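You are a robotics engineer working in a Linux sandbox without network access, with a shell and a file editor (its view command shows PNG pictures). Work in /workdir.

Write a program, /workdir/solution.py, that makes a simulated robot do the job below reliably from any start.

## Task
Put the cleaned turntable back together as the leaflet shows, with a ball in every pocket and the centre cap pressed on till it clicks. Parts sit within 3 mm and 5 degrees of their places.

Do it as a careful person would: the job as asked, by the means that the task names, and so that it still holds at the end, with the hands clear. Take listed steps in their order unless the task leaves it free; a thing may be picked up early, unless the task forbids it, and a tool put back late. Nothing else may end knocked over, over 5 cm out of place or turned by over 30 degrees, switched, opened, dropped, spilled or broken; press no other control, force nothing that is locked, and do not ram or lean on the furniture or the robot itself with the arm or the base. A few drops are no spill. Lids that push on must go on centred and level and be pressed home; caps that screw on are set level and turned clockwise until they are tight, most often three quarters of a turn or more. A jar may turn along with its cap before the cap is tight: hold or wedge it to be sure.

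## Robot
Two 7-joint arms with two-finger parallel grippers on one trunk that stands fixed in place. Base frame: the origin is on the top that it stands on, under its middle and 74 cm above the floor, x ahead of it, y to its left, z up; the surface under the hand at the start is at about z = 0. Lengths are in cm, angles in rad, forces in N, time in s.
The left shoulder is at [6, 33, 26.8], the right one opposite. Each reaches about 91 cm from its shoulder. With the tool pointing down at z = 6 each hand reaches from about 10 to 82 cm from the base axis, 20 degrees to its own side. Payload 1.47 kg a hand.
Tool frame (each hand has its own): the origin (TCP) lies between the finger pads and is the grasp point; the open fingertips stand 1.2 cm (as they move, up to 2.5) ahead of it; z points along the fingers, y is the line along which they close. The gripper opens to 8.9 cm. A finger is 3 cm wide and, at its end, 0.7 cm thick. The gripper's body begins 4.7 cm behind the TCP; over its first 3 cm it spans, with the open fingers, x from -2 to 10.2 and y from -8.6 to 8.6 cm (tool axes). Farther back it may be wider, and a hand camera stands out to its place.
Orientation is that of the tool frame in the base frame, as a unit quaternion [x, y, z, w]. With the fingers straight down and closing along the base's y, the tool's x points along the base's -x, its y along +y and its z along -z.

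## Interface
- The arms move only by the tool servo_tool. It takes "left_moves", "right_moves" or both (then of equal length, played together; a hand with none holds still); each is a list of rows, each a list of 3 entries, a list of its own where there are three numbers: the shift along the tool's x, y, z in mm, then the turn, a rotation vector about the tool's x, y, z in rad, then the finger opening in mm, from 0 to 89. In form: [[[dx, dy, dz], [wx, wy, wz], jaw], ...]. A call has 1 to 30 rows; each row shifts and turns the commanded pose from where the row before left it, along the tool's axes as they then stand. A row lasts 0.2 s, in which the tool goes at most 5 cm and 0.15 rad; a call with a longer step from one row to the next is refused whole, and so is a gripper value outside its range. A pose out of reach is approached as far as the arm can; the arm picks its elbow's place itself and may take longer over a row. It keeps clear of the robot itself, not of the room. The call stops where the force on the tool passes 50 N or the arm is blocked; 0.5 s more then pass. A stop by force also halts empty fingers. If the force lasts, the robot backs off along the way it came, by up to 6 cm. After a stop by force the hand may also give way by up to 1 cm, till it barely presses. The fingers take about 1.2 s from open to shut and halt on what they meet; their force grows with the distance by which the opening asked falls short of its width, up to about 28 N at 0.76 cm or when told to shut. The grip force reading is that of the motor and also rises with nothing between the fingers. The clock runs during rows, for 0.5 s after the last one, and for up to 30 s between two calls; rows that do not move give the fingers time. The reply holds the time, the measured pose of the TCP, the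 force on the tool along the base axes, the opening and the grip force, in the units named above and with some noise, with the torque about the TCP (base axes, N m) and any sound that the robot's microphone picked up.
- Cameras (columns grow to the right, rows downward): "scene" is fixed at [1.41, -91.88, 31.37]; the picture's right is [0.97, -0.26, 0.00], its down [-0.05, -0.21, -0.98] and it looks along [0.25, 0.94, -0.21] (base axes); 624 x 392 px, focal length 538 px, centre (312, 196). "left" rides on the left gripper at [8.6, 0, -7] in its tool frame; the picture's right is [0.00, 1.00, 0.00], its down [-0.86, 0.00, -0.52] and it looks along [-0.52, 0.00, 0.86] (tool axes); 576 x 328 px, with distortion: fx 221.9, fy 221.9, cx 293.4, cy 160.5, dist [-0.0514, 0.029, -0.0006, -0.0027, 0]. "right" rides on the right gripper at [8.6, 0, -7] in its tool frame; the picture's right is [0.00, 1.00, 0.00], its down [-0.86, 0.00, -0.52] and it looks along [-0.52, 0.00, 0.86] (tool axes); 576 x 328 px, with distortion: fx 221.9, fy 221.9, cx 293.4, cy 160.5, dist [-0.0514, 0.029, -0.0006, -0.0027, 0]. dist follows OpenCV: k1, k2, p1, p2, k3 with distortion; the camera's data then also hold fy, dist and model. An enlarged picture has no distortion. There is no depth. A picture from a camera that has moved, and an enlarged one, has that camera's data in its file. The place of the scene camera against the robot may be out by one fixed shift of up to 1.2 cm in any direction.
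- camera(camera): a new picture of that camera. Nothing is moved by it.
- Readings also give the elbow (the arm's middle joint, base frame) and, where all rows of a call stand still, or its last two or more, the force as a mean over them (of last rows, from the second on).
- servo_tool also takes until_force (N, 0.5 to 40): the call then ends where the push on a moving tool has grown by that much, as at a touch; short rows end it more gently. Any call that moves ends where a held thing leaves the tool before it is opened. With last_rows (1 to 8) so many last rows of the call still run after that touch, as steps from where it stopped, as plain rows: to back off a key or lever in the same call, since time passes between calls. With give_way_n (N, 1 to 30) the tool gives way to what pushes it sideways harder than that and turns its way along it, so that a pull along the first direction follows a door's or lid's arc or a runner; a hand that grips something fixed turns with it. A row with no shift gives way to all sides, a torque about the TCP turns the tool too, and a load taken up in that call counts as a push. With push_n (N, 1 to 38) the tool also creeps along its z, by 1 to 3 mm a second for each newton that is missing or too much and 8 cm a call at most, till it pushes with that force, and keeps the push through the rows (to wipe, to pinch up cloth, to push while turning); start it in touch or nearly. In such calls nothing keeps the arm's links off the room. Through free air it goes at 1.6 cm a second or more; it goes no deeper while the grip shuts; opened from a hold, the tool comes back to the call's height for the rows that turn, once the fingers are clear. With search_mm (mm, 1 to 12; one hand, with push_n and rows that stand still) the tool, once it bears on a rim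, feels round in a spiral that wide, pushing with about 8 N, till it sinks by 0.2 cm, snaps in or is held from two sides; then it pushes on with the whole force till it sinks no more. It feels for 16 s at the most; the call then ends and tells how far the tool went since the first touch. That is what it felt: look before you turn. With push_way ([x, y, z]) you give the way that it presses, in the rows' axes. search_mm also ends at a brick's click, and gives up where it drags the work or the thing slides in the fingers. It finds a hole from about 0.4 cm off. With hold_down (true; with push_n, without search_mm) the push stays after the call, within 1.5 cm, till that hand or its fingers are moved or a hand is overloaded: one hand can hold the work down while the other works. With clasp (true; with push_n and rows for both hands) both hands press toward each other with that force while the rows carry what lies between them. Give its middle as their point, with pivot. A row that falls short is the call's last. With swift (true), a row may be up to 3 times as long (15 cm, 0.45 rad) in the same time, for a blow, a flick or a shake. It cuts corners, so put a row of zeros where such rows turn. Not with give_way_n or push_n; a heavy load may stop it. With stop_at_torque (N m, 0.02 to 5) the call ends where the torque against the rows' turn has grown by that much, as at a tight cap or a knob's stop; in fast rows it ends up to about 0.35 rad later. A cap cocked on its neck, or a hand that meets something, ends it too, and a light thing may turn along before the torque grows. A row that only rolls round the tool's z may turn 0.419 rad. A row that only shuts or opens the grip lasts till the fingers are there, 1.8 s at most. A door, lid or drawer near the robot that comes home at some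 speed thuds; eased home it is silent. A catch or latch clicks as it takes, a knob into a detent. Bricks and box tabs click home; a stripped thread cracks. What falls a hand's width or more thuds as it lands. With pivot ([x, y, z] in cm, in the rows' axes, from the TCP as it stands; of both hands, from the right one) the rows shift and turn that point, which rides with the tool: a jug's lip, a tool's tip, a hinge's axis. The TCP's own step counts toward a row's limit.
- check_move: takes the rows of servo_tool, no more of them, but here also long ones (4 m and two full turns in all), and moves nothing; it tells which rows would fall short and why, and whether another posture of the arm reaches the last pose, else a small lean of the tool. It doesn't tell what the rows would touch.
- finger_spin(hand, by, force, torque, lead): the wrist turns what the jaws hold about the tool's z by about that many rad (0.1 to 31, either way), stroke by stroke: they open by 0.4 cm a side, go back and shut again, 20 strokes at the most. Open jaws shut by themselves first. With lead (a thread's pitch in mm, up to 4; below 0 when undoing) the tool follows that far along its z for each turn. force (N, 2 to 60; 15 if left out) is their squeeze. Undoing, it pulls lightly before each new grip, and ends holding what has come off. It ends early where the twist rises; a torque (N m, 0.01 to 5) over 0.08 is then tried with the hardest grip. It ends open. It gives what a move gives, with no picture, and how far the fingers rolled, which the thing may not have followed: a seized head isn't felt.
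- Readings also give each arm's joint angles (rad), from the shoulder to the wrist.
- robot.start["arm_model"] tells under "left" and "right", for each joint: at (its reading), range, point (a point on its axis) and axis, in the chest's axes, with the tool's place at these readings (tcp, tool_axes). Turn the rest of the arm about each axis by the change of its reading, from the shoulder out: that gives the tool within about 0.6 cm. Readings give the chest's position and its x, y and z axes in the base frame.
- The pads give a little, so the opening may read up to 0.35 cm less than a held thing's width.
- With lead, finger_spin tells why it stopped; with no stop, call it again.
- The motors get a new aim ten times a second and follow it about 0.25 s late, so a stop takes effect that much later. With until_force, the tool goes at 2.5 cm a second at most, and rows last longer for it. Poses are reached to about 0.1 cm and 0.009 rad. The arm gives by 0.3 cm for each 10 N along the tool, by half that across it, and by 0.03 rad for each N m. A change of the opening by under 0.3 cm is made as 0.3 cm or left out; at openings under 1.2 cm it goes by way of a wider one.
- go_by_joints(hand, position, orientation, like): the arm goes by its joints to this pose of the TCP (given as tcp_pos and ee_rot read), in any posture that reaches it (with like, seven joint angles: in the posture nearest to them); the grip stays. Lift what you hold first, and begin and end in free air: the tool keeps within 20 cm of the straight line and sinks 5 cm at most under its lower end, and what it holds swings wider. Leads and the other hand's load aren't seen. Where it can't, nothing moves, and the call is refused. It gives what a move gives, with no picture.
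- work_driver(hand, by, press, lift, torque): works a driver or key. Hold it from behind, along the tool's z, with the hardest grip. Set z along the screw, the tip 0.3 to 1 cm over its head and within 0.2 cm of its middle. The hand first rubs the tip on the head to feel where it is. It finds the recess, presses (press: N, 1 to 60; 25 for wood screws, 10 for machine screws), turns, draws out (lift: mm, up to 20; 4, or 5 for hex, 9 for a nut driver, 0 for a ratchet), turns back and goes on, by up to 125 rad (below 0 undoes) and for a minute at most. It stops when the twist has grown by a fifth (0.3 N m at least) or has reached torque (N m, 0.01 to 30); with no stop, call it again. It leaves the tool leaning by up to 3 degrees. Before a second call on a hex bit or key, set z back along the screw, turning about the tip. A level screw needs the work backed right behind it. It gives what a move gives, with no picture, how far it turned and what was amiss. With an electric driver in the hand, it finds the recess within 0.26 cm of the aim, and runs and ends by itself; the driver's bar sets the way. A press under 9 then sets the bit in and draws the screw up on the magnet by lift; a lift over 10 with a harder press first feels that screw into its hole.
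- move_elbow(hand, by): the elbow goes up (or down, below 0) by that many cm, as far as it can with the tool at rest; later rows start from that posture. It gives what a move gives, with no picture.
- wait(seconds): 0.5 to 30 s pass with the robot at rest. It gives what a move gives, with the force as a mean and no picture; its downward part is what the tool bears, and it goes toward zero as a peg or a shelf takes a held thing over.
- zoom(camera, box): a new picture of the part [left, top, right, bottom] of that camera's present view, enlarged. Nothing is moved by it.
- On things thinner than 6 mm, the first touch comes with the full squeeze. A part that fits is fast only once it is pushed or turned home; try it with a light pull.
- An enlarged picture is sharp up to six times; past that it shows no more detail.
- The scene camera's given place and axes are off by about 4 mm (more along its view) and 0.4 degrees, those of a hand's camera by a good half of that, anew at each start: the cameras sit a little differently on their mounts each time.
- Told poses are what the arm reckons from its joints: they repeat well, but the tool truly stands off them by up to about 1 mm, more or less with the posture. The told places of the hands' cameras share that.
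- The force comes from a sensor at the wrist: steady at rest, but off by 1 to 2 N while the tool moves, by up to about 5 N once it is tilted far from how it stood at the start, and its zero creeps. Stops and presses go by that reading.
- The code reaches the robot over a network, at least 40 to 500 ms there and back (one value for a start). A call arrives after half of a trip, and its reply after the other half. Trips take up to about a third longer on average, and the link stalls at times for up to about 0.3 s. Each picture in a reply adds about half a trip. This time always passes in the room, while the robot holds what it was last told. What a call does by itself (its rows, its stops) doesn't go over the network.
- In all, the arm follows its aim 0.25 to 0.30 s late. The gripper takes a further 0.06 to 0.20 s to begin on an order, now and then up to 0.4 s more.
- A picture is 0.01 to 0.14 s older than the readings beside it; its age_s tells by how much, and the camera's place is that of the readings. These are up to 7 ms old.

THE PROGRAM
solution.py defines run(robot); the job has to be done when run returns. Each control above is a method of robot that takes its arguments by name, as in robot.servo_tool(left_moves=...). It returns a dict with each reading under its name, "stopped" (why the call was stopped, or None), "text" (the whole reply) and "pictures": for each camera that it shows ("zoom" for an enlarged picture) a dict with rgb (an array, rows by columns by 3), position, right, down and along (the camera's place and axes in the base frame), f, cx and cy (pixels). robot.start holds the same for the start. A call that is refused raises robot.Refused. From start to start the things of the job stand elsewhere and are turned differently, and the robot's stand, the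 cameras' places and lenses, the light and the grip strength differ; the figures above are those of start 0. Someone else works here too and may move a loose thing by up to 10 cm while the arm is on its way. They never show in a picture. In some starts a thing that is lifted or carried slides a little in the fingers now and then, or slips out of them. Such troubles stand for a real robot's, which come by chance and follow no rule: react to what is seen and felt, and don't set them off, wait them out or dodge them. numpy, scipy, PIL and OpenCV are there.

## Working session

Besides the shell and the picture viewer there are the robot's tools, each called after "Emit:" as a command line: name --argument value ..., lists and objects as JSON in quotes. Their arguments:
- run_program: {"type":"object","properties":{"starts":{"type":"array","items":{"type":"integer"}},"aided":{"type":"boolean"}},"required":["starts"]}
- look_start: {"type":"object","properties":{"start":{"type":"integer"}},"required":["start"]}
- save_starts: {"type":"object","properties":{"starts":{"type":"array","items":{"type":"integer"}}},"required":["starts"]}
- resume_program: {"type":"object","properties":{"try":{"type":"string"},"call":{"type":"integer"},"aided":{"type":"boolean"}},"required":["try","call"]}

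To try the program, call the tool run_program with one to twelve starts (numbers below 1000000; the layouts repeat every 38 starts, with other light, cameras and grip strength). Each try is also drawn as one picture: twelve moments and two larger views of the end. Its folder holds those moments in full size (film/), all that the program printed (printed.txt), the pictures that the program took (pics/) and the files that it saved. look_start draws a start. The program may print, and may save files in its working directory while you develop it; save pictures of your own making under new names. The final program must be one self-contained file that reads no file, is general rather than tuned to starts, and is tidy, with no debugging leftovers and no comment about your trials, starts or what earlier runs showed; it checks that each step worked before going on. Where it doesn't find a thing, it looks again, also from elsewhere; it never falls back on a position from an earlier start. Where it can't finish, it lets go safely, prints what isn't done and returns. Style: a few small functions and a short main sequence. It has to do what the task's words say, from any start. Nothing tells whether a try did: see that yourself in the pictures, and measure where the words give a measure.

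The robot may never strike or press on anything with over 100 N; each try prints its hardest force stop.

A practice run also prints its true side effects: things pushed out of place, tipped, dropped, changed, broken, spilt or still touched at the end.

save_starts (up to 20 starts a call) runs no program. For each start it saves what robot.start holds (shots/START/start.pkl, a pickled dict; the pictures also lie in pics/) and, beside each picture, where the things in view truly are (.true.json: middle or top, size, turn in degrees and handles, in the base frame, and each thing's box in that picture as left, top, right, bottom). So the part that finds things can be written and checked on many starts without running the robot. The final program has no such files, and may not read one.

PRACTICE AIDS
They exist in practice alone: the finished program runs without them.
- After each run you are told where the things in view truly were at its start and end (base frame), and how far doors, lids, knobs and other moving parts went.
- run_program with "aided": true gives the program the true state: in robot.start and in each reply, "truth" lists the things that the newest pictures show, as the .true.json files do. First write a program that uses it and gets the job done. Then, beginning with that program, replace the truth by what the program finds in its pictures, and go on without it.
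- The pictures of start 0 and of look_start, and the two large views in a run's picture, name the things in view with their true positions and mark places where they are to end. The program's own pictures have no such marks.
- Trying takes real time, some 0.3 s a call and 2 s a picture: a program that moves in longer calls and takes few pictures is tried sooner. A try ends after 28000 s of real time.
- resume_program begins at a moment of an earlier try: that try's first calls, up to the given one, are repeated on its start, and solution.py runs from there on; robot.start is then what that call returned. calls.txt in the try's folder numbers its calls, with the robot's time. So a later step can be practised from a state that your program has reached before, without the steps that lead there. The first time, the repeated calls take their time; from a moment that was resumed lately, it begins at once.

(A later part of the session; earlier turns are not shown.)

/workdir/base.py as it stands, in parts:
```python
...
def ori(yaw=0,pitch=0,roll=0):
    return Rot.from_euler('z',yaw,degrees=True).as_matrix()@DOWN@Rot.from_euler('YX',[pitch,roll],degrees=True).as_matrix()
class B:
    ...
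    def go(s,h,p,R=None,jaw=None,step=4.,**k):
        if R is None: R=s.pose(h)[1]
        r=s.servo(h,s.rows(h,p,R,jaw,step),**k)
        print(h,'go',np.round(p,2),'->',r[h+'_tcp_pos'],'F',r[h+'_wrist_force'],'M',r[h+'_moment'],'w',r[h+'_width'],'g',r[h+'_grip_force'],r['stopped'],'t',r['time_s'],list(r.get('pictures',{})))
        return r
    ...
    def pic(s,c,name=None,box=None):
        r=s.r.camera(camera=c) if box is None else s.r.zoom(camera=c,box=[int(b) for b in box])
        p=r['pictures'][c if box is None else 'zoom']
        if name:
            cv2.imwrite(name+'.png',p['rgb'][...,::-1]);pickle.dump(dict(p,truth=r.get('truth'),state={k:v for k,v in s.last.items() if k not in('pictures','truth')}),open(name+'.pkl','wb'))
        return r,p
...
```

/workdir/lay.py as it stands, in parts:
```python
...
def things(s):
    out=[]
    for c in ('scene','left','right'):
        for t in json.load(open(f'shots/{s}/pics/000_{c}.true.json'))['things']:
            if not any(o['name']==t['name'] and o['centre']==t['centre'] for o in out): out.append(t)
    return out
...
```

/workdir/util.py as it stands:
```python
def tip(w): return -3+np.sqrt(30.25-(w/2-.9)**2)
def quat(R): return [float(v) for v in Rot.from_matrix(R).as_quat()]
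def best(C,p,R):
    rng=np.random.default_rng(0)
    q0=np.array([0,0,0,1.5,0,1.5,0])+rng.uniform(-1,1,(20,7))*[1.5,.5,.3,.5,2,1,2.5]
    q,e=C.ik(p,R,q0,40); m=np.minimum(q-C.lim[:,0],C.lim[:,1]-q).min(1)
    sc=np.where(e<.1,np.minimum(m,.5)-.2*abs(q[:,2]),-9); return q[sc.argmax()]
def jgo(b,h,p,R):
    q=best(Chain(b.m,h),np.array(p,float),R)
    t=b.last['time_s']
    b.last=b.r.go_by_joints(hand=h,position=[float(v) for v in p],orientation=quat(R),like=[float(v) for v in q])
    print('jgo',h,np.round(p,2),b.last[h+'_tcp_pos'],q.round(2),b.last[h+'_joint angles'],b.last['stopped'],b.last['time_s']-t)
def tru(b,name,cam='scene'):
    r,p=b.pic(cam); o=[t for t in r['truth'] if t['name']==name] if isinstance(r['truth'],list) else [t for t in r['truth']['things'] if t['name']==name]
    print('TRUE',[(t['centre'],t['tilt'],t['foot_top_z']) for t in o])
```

View /workdir/a.png

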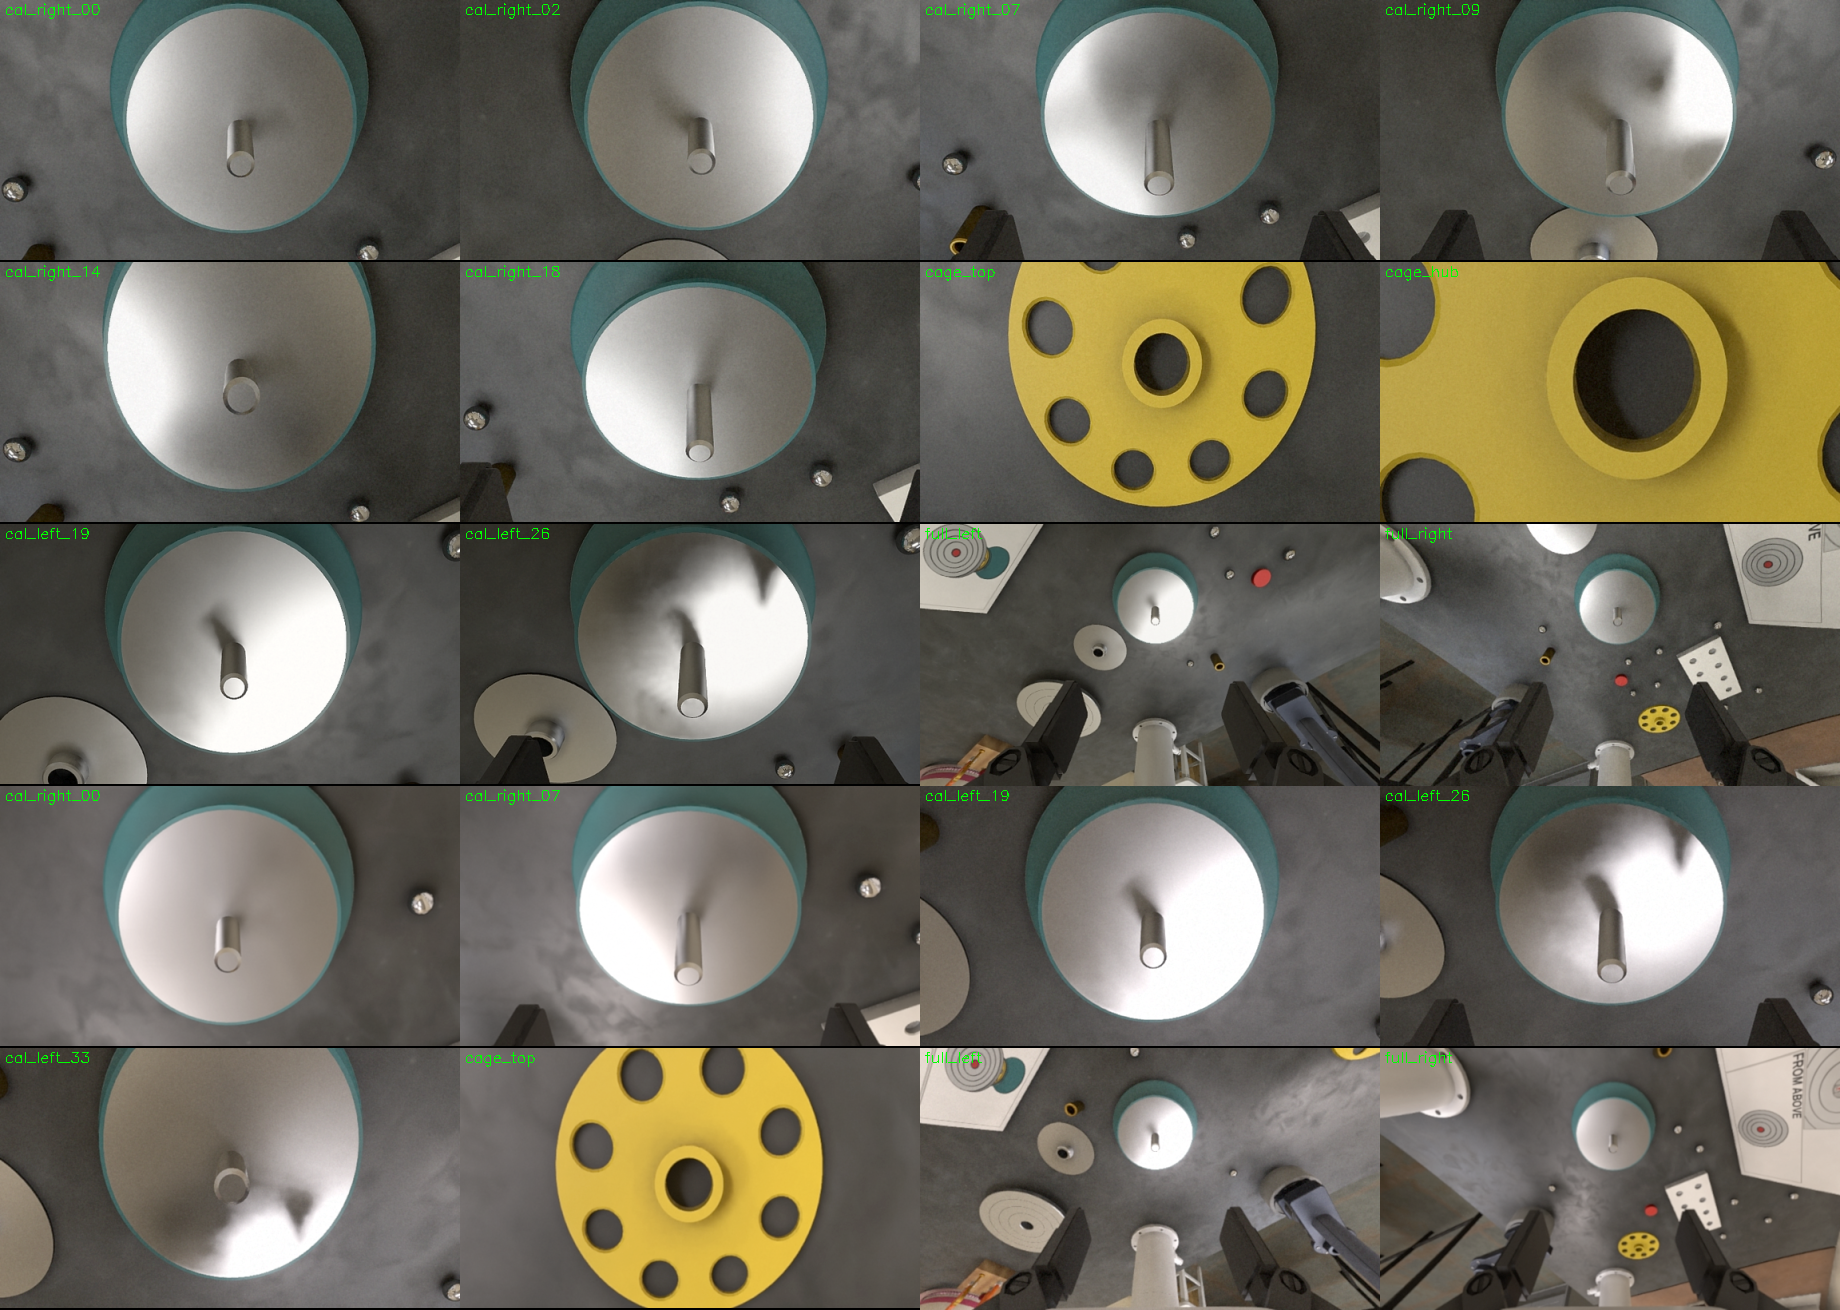

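```bash
cd /workdir; cat > vis.py <<'E'
import numpy as np, cv2, pickle, glob
from scipy.spatial.transform import Rotation as Rot
from scipy.ndimage import map_coordinates, gaussian_filter, gaussian_filter1d
from scipy.optimize import least_squares
np.set_printoptions(precision=3,suppress=True,linewidth=170)
MOUNT_R=np.array([[0,-.856,-.517],[1,0,0],[0,-.517,.856]]); MOUNT_R=Rot.from_matrix(MOUNT_R).as_matrix(); MOUNT_P=np.array([8.6,0,-7.05])
def campose(p,fix=np.zeros(6),src='cam',h=None):
    R=Rot.from_matrix(np.column_stack([p['right'],p['down'],p['along']])).as_matrix(); c=p['position']
    if src!='cam':
        Rt=Rot.from_quat(p['state'][h+'_ee_rot']).as_matrix() if src=='tcp' else R@MOUNT_R.T
        c=p['state'][h+'_tcp_pos']+Rt@MOUNT_P; R=Rt@MOUNT_R
    return c+R@fix[:3],R@Rot.from_rotvec(fix[3:6]).as_matrix()
def project(p,cr,P):
    v=(P-cr[0])@cr[1]; return v[...,:2]/v[...,2:]*p['f']+[p['cx'],p['cy']]
def ring(c,r,n=120):
    a=np.arange(n)*2*np.pi/n; N=np.column_stack([np.cos(a),np.sin(a),0*a]); return c+r*N,N
def edges(p,cr,img,c,r,reach,sign=-1,n=120):
    P,N=ring(np.array(c,float),r,n); u=project(p,cr,P); t=np.roll(u,-1,0)-np.roll(u,1,0); nn=np.column_stack([t[:,1],-t[:,0]]); nn/=np.linalg.norm(nn,axis=1)[:,None]
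    nn*=np.sign(((project(p,cr,P+.01*N)-u)*nn).sum(1))[:,None]
    s=np.arange(-reach,reach+.01,.5); q=u[:,None]+s[None,:,None]*nn[:,None]
    v=map_coordinates(img,[q[...,1]-.5,q[...,0]-.5],order=1,cval=np.nan)
    g=np.nan_to_num(sign*np.gradient(v,axis=1)); i=g[:,1:-1].argmax(1)+1; k=np.arange(n)
    a,b,cc=g[k,i-1],g[k,i],g[k,i+1]; d=s[i]+.25*(a-cc)/np.minimum(a-2*b+cc,-1e-6)
    ok=(b>=a)&(b>=cc)&(b>.2*np.median(b))&~np.isnan(v).any(1)
    return (u+d[:,None]*nn)[ok],nn[ok],N[ok]
def fitc(p,cr,img,c,r,reaches=(14,6,3),sign=-1,free=2):
    x=np.r_[c,r].astype(float)
    idx={2:[0,1],3:[0,1,2],4:[0,1,3]}[free]
    for reach in reaches:
        e,nn,N=edges(p,cr,img,x[:3],x[3],reach,sign)
        def res(y):
            z=x.copy();z[idx]=y;return ((project(p,cr,z[:3]+z[3]*N)-e)*nn).sum(1)
        o=least_squares(res,x[idx],loss='cauchy',f_scale=.5); x[idx]=o.x
    return x,np.median(abs(o.fun))*1.5,(e,nn,N)
E
cat > t.py <<'E'
from vis import *
for d,F in (('runs/009_start5',[33.6,7]),('runs/009_start2',[28.6,12])):
  for h in('right','left'):
    D=[]
    for f in sorted(glob.glob(f'{d}/cal_{h}_*.pkl')):
        p=pickle.load(open(f,'rb')); rgb=p['rgb'].astype(float); img=gaussian_filter(rgb[...,0],1.)
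        x,s,E=fitc(p,campose(p),img,F+[5.8],5.6,free=3); D.append((p,E))
        if h=='right' and d[-1]=='5': print(x,round(s,2),len(E[0]),p['f'],p['position']-campose(p,src='mix',h=h)[0])
    for src in('cam','mix','tcp'):
        def res(y):
            out=[]
            for p,(e,nn,N) in D: out.append(((project(p,campose(p,y[:6],src,h),y[6:9]+y[9]*N)-e)*nn).sum(1))
            return np.r_[np.concatenate(out),y[:3]/.2,y[3:6]/.004]
        o=least_squares(res,np.r_[np.zeros(6),F,5.8,5.6],loss='cauchy',f_scale=.5,x_scale=[.1]*3+[.003]*3+[.1]*4)
        X=np.array([fitc(p,campose(p,o.x[:6],src,h),gaussian_filter(p['rgb'][...,0].astype(float),1.),o.x[6:9],o.x[9],(4,3),free=3)[0][:3] for p,_ in D])
        print(d,h,src,'fix',o.x[:3],np.degrees(o.x[3:6]),'foot',o.x[6:],'rms',round(np.median(abs(o.fun))*1.5,2),'scatter',X.std(0))
E
python3 t.py
```

```text
[33.95   6.87   6.125  5.6  ] 0.21 120 668.5 [-0.046 -0.073 -0.043]
[33.633  6.486  6.171  5.6  ] 0.12 120 661.7 [-0.056 -0.073 -0.009]
[33.18   6.677  6.135  5.6  ] 0.19 120 662.2 [ 0.007 -0.018 -0.048]
[33.947  6.868  6.154  5.6  ] 0.15 120 661.7 [-0.03  -0.06  -0.014]
[33.753  7.272  6.11   5.6  ] 0.19 120 661.7 [ 0.025 -0.118 -0.054]
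[33.295  7.209  6.117  5.6  ] 0.2 120 661.7 [ 0.051 -0.072 -0.051]
[33.754  7.272  6.118  5.6  ] 0.19 120 661.7 [ 0.018 -0.115 -0.044]
[33.954  6.841  6.162  5.6  ] 0.18 119 446.6 [-0.05  -0.099 -0.018]
[33.645  6.539  6.172  5.6  ] 0.18 120 449.4 [-0.038 -0.048 -0.015]
[33.2    6.743  6.183  5.6  ] 0.29 120 449.4 [-0.027 -0.014  0.007]
[33.971  6.856  6.146  5.6  ] 0.17 120 452.2 [-0.02  -0.102 -0.033]
[33.788  7.28   6.123  5.6  ] 0.19 120 449.4 [ 0.018 -0.089 -0.051]
[33.318  7.217  6.119  5.6  ] 0.19 120 449.4 [ 0.036 -0.075 -0.07 ]
[33.773  7.277  6.131  5.6  ] 0.22 120 452.2 [ 0.014 -0.096 -0.05 ]
[33.96   6.838  6.157  5.6  ] 0.16 89 429.0 [-0.027 -0.098 -0.017]
[33.651  6.528  6.17   5.6  ] 0.09 89 428.8 [-0.051 -0.05  -0.029]
[33.769  7.304  6.169  5.6  ] 0.17 88 428.8 [-0.003 -0.076 -0.049]
[33.974  6.865  6.153  5.6  ] 0.11 90 426.2 [-0.038 -0.072 -0.027]
[33.965  6.866  6.168  5.6  ] 0.26 120 619.4 [-0.029 -0.086  0.027]
runs/009_start5 right cam fix [-0.395  0.73  -0.908] [-0.081  0.074  0.004] foot [33.562  6.924  7.35   5.59 ] rms 0.39 scatter [0.013 0.017 0.021]
runs/009_start5 right mix fix [-0.378 -0.037  0.378] [-0.151  0.027 -0.071] foot [33.57   6.987  5.866  5.599] rms 0.34 scatter [0.017 0.012 0.011]
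runs/009_start5 right tcp fix [-0.322  1.125 -1.528] [-0.178 -0.141 -0.029] foot [33.592  6.972  8.145  5.588] rms 0.41 scatter [0.015 0.019 0.013]
runs/009_start5 left cam fix [-0.034  0.371  0.118] [ 0.188 -0.01  -0.245] foot [33.59   6.974  6.34   5.598] rms 0.47 scatter [0.018 0.02  0.028]
runs/009_start5 left mix fix [-0.032 -0.127  0.97 ] [ 0.144 -0.022 -0.312] foot [33.534  7.018  5.318  5.602] rms 0.33 scatter [0.014 0.012 0.018]
runs/009_start5 left tcp fix [-0.015  0.219  0.339] [ 0.084 -0.095 -0.229] foot [33.563  7.004  6.028  5.607] rms 0.41 scatter [0.018 0.017 0.017]
runs/009_start2 right cam fix [ 0.176 -0.243 -0.439] [ 0.124 -0.23   0.348] foot [28.522 12.035  5.93   5.598] rms 0.34 scatter [0.012 0.008 0.017]
runs/009_start2 right mix fix [ 0.17  -0.042 -0.679] [ 0.148 -0.205  0.386] foot [28.598 12.009  6.277  5.596] rms 0.33 scatter [0.011 0.017 0.02 ]
runs/009_start2 right tcp fix [ 0.157  0.099 -0.855] [ 0.213 -0.169  0.388] foot [28.602 12.001  6.508  5.59 ] rms 0.39 scatter [0.011 0.026 0.019]
runs/009_start2 left cam fix [-0.13  0.03 -0.22] [0.236 0.097 0.153] foot [28.518 11.981  6.124  5.604] rms 0.32 scatter [0.011 0.01  0.012]
runs/009_start2 left mix fix [-0.098  0.587 -1.119] [0.188 0.028 0.132] foot [28.618 12.027  7.116  5.613] rms 0.32 scatter [0.014 0.01  0.017]
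runs/009_start2 left tcp fix [-0.093  1.58  -2.782] [0.182 0.015 0.081] foot [28.626 12.023  9.027  5.621] rms 0.43 scatter [0.017 0.015 0.02 ]
```

```bash
cd /workdir; cat > t.py <<'E'
from lay import things
import numpy as np
mins={}
for s in range(38):
    th=things(s); F=[t for t in th if t['name']=='turntable foot'][0]['centre']
    L=[t for t in th if t['name']=='leaflet'][0]
    for t in th:
        if t['name'] in('leaflet','ball holder','chocolate brownie'): continue
        x,y,_=t['centre']; rl,rr=np.hypot(x-6,y-33),np.hypot(x-6,y+33)
        if not(24<rl<68 or 24<rr<68) or np.hypot(x,y)<19: print(s,t['name'],x,y,'left %.1f right %.1f post %.1f'%(rl,rr,np.hypot(x,y)),'foot',F[:2])
        a=np.radians(L['yaw']+90); u=np.array([np.cos(a),np.sin(a)]); d=np.array([x,y])-L['centre'][:2]
        g=np.hypot(max(abs(d@u)-9.65,0),max(abs(d@[-u[1],u[0]])-21,0))-t['size'][0]/2
        k=(t['name'],'leaf'); mins[k]=min(mins.get(k,(99,)),(round(g,1),s))
        for o in th:
            if o is t or o['name'] in('leaflet','ball holder','chocolate brownie'): continue
            g=np.hypot(x-o['centre'][0],y-o['centre'][1])-t['size'][0]/2-o['size'][0]/2
            k=tuple(sorted((t['name'],o['name']))); mins[k]=min(mins.get(k,(99,)),(round(g,1),s))
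for k,v in mins.items(): print(k,float(v[0]),v[1])
E
python3 t.py
```

```text
0 ball cage 25.7 -36.4 left 72.1 right 20.0 post 44.6 foot [33.6, -13.0]
1 ball cage 24.5 -34.1 left 69.6 right 18.5 post 42.0 foot [33.6, -3.0]
2 steel ball 10.8 6.6 left 26.8 right 39.9 post 12.7 foot [28.6, 12.0]
3 turntable platter 24.6 44.7 left 22.0 right 79.9 post 51.0 foot [33.6, 17.0]
4 ball cage 16.3 -0.6 left 35.1 right 34.0 post 16.3 foot [33.6, 17.0]
5 brass bush 16.2 6.0 left 28.9 right 40.3 post 17.3 foot [33.6, 7.0]
6 steel ball 29.3 -36.3 left 73.1 right 23.5 post 46.6 foot [33.6, -23.0]
9 centre cap 11.7 4.9 left 28.7 right 38.3 post 12.7 foot [33.6, 7.0]
10 ball cage 18.1 -44.8 left 78.7 right 16.9 post 48.3 foot [33.6, -13.0]
10 top race 16.4 -1.5 left 36.0 right 33.2 post 16.5 foot [33.6, -13.0]
11 ball cage 16.2 -6.3 left 40.6 right 28.6 post 17.4 foot [28.6, 12.0]
11 steel ball 8.5 11.0 left 22.1 right 44.1 post 13.9 foot [28.6, 12.0]
11 turntable platter 19.6 48.2 left 20.4 right 82.3 post 52.0 foot [28.6, 12.0]
12 ball cage 13.2 -0.1 left 33.9 right 33.7 post 13.2 foot [33.6, 17.0]
13 ball cage 11.3 -10.9 left 44.2 right 22.7 post 15.7 foot [33.6, 12.0]
13 steel ball 17.5 1.6 left 33.4 right 36.5 post 17.6 foot [33.6, 12.0]
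14 centre cap 15.0 0.9 left 33.3 right 35.1 post 15.0 foot [33.6, -3.0]
15 steel ball 14.3 -8.1 left 41.9 right 26.2 post 16.4 foot [33.6, 7.0]
15 steel ball 18.2 -3.8 left 38.8 right 31.6 post 18.6 foot [33.6, 7.0]
16 steel ball 13.4 9.9 left 24.3 right 43.5 post 16.7 foot [33.6, 12.0]
17 steel ball 8.2 0.1 left 33.0 right 33.2 post 8.2 foot [33.6, 17.0]
19 steel ball 8.5 0.8 left 32.3 right 33.9 post 8.5 foot [33.6, 7.0]
20 ball cage 27.0 -43.0 left 78.8 right 23.3 post 50.8 foot [33.6, -13.0]
21 brass bush 12.2 0.8 left 32.8 right 34.4 post 12.2 foot [28.6, 7.0]
21 steel ball 8.5 5.1 left 28.0 right 38.2 post 9.9 foot [28.6, 7.0]
21 steel ball 17.3 3.3 left 31.8 right 38.0 post 17.6 foot [28.6, 7.0]
21 steel ball 22.4 -34.0 left 69.0 right 16.4 post 40.7 foot [28.6, 7.0]
21 turntable platter 25.0 44.4 left 22.2 right 79.7 post 51.0 foot [28.6, 7.0]
22 ball cage 13.9 -45.3 left 78.7 right 14.6 post 47.4 foot [33.6, -23.0]
22 steel ball 24.3 -40.5 left 75.7 right 19.8 post 47.2 foot [33.6, -23.0]
24 ball cage 4.8 -13.8 left 46.8 right 19.2 post 14.6 foot [23.6, 7.0]
24 steel ball 14.8 -3.5 left 37.5 right 30.8 post 15.2 foot [23.6, 7.0]
25 brass bush 11.9 -13.0 left 46.4 right 20.9 post 17.6 foot [33.6, 12.0]
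25 turntable platter 26.7 43.6 left 23.3 right 79.3 post 51.1 foot [33.6, 12.0]
26 brass bush 18.2 -1.8 left 36.9 right 33.5 post 18.3 foot [33.6, 17.0]
27 centre cap 18.0 -1.9 left 36.9 right 33.3 post 18.1 foot [33.6, 7.0]
28 steel ball 10.8 14.5 left 19.1 right 47.7 post 18.1 foot [23.6, 17.0]
28 top race 27.2 33.5 left 21.2 right 69.8 post 43.2 foot [23.6, 17.0]
28 centre cap 2.8 12.1 left 21.1 right 45.2 post 12.4 foot [23.6, 17.0]
30 ball cage 8.9 -13.8 left 46.9 right 19.4 post 16.4 foot [23.6, 7.0]
30 steel ball 16.0 -3.7 left 38.0 right 31.0 post 16.4 foot [23.6, 7.0]
32 steel ball 16.0 0.9 left 33.6 right 35.3 post 16.0 foot [28.6, 12.0]
32 steel ball 18.0 -3.7 left 38.6 right 31.7 post 18.4 foot [28.6, 12.0]
32 steel ball 10.2 -0.3 left 33.6 right 33.0 post 10.2 foot [28.6, 12.0]
35 steel ball 17.7 -2.3 left 37.2 right 32.9 post 17.8 foot [33.6, 2.0]
35 turntable platter 27.5 41.2 left 23.0 right 77.3 post 49.5 foot [33.6, 2.0]
36 centre cap 28.3 35.6 left 22.5 right 72.1 post 45.5 foot [33.6, 17.0]
37 ball cage 18.8 -48.3 left 82.3 right 19.9 post 51.8 foot [33.6, -23.0]
('brass bush', 'leaf') 2.6 22
('ball cage', 'brass bush') 3.5 27
('brass bush', 'steel ball') 2.2 32
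('brass bush', 'top race') 2.8 2
('brass bush', 'turntable platter') 6.7 1
('brass bush', 'centre cap') 2.7 31
('brass bush', 'turntable foot') 2.0 4
('ball cage', 'leaf') 18.1 28
('ball cage', 'steel ball') 2.6 14
('ball cage', 'top race') 24.5 25
('ball cage', 'turntable platter') 16.6 25
('ball cage', 'centre cap') 6.8 2
('ball cage', 'turntable foot') 7.4 14
('steel ball', 'leaf') 2.0 34
('steel ball', 'steel ball') 1.8 29
('steel ball', 'top race') 3.0 13
('steel ball', 'turntable platter') 9.2 0
('centre cap', 'steel ball') 2.5 5
('steel ball', 'turntable foot') 1.9 18
('top race', 'leaf') 2.2 25
('top race', 'turntable platter') 4.9 13
('centre cap', 'top race') 5.5 6
('top race', 'turntable foot') 2.3 5
('turntable platter', 'leaf') 8.7 24
('centre cap', 'turntable platter') 8.7 36
('turntable foot', 'turntable platter') 8.3 0
('centre cap', 'leaf') 2.7 24
('centre cap', 'turntable foot') 2.1 37
('turntable foot', 'leaf') 10.1 29
```

```bash
cd /workdir; cat > e7.py <<'E'
def run(robot):
    b=B(robot); b.m=robot.start
    sg={'left':1,'right':-1}
    for h in sg: jgo(b,h,[36,45*sg[h],35],ori(90*sg[h]))
    n=0
    for h,s in sg.items():
        for y,yaw in ((45,90),(45,270),(12,270),(12,90)):
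            jgo(b,h,[36,y*s,35],ori(yaw*s)); b.pic(h,f'sv{n}'); n+=1
        jgo(b,h,[36,45*s,35],ori(180))
    T=robot.start['truth']; T=T if isinstance(T,list) else T['things']
    done={}
    for t in T:
        k=t['name'].split()[-1]
        if k not in('ball','bush','cap','race','cage') or done.get(k,0)>=(2 if k=='ball' else 1): continue
        x,y,_=t['centre']; h='left' if y>0 else 'right'; r=np.hypot(x-6,y-33*sg[h]); az=np.degrees(np.arctan2(y-33*sg[h],x-6))
        if not 25<r<62 or x<14 or x>47: continue
        done[k]=done.get(k,0)+1
        R=ori(az+180+(90 if np.sin(np.radians(az))<0 else -90)); p=np.array([x,y,0.])
        jgo(b,h,p+[0,0,25],R); b.go(h,p+[0,0,16],R,jaw=40); b.pic(h,f'hov_{k}{done[k]}')
        z=t['size'][2]+5.; b.go(h,p+[0,0,z],R)
        v=np.array([-8.6,0,z+7.05-t['centre'][2]]); d=v@[-.517,0,.856]; w=160+222*(v@[-.856,0,-.517])/d; kk=222*(t['size'][0]/2+1.3)/d
        b.pic(h,f'pre_{k}{done[k]}',[293-kk,max(0,w-kk),293+kk,w+kk])
        b.go(h,p+[0,0,25],R); jgo(b,h,[36,45*sg[h],35],ori(180))
E
cat base.py kin.py util.py e7.py | sed 's/^        print(h,.go.,/        0 and print(h,"go",/; s/^    print(.jgo./    0 and print("jgo"/' > solution.py
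```

```text
(no output)
```

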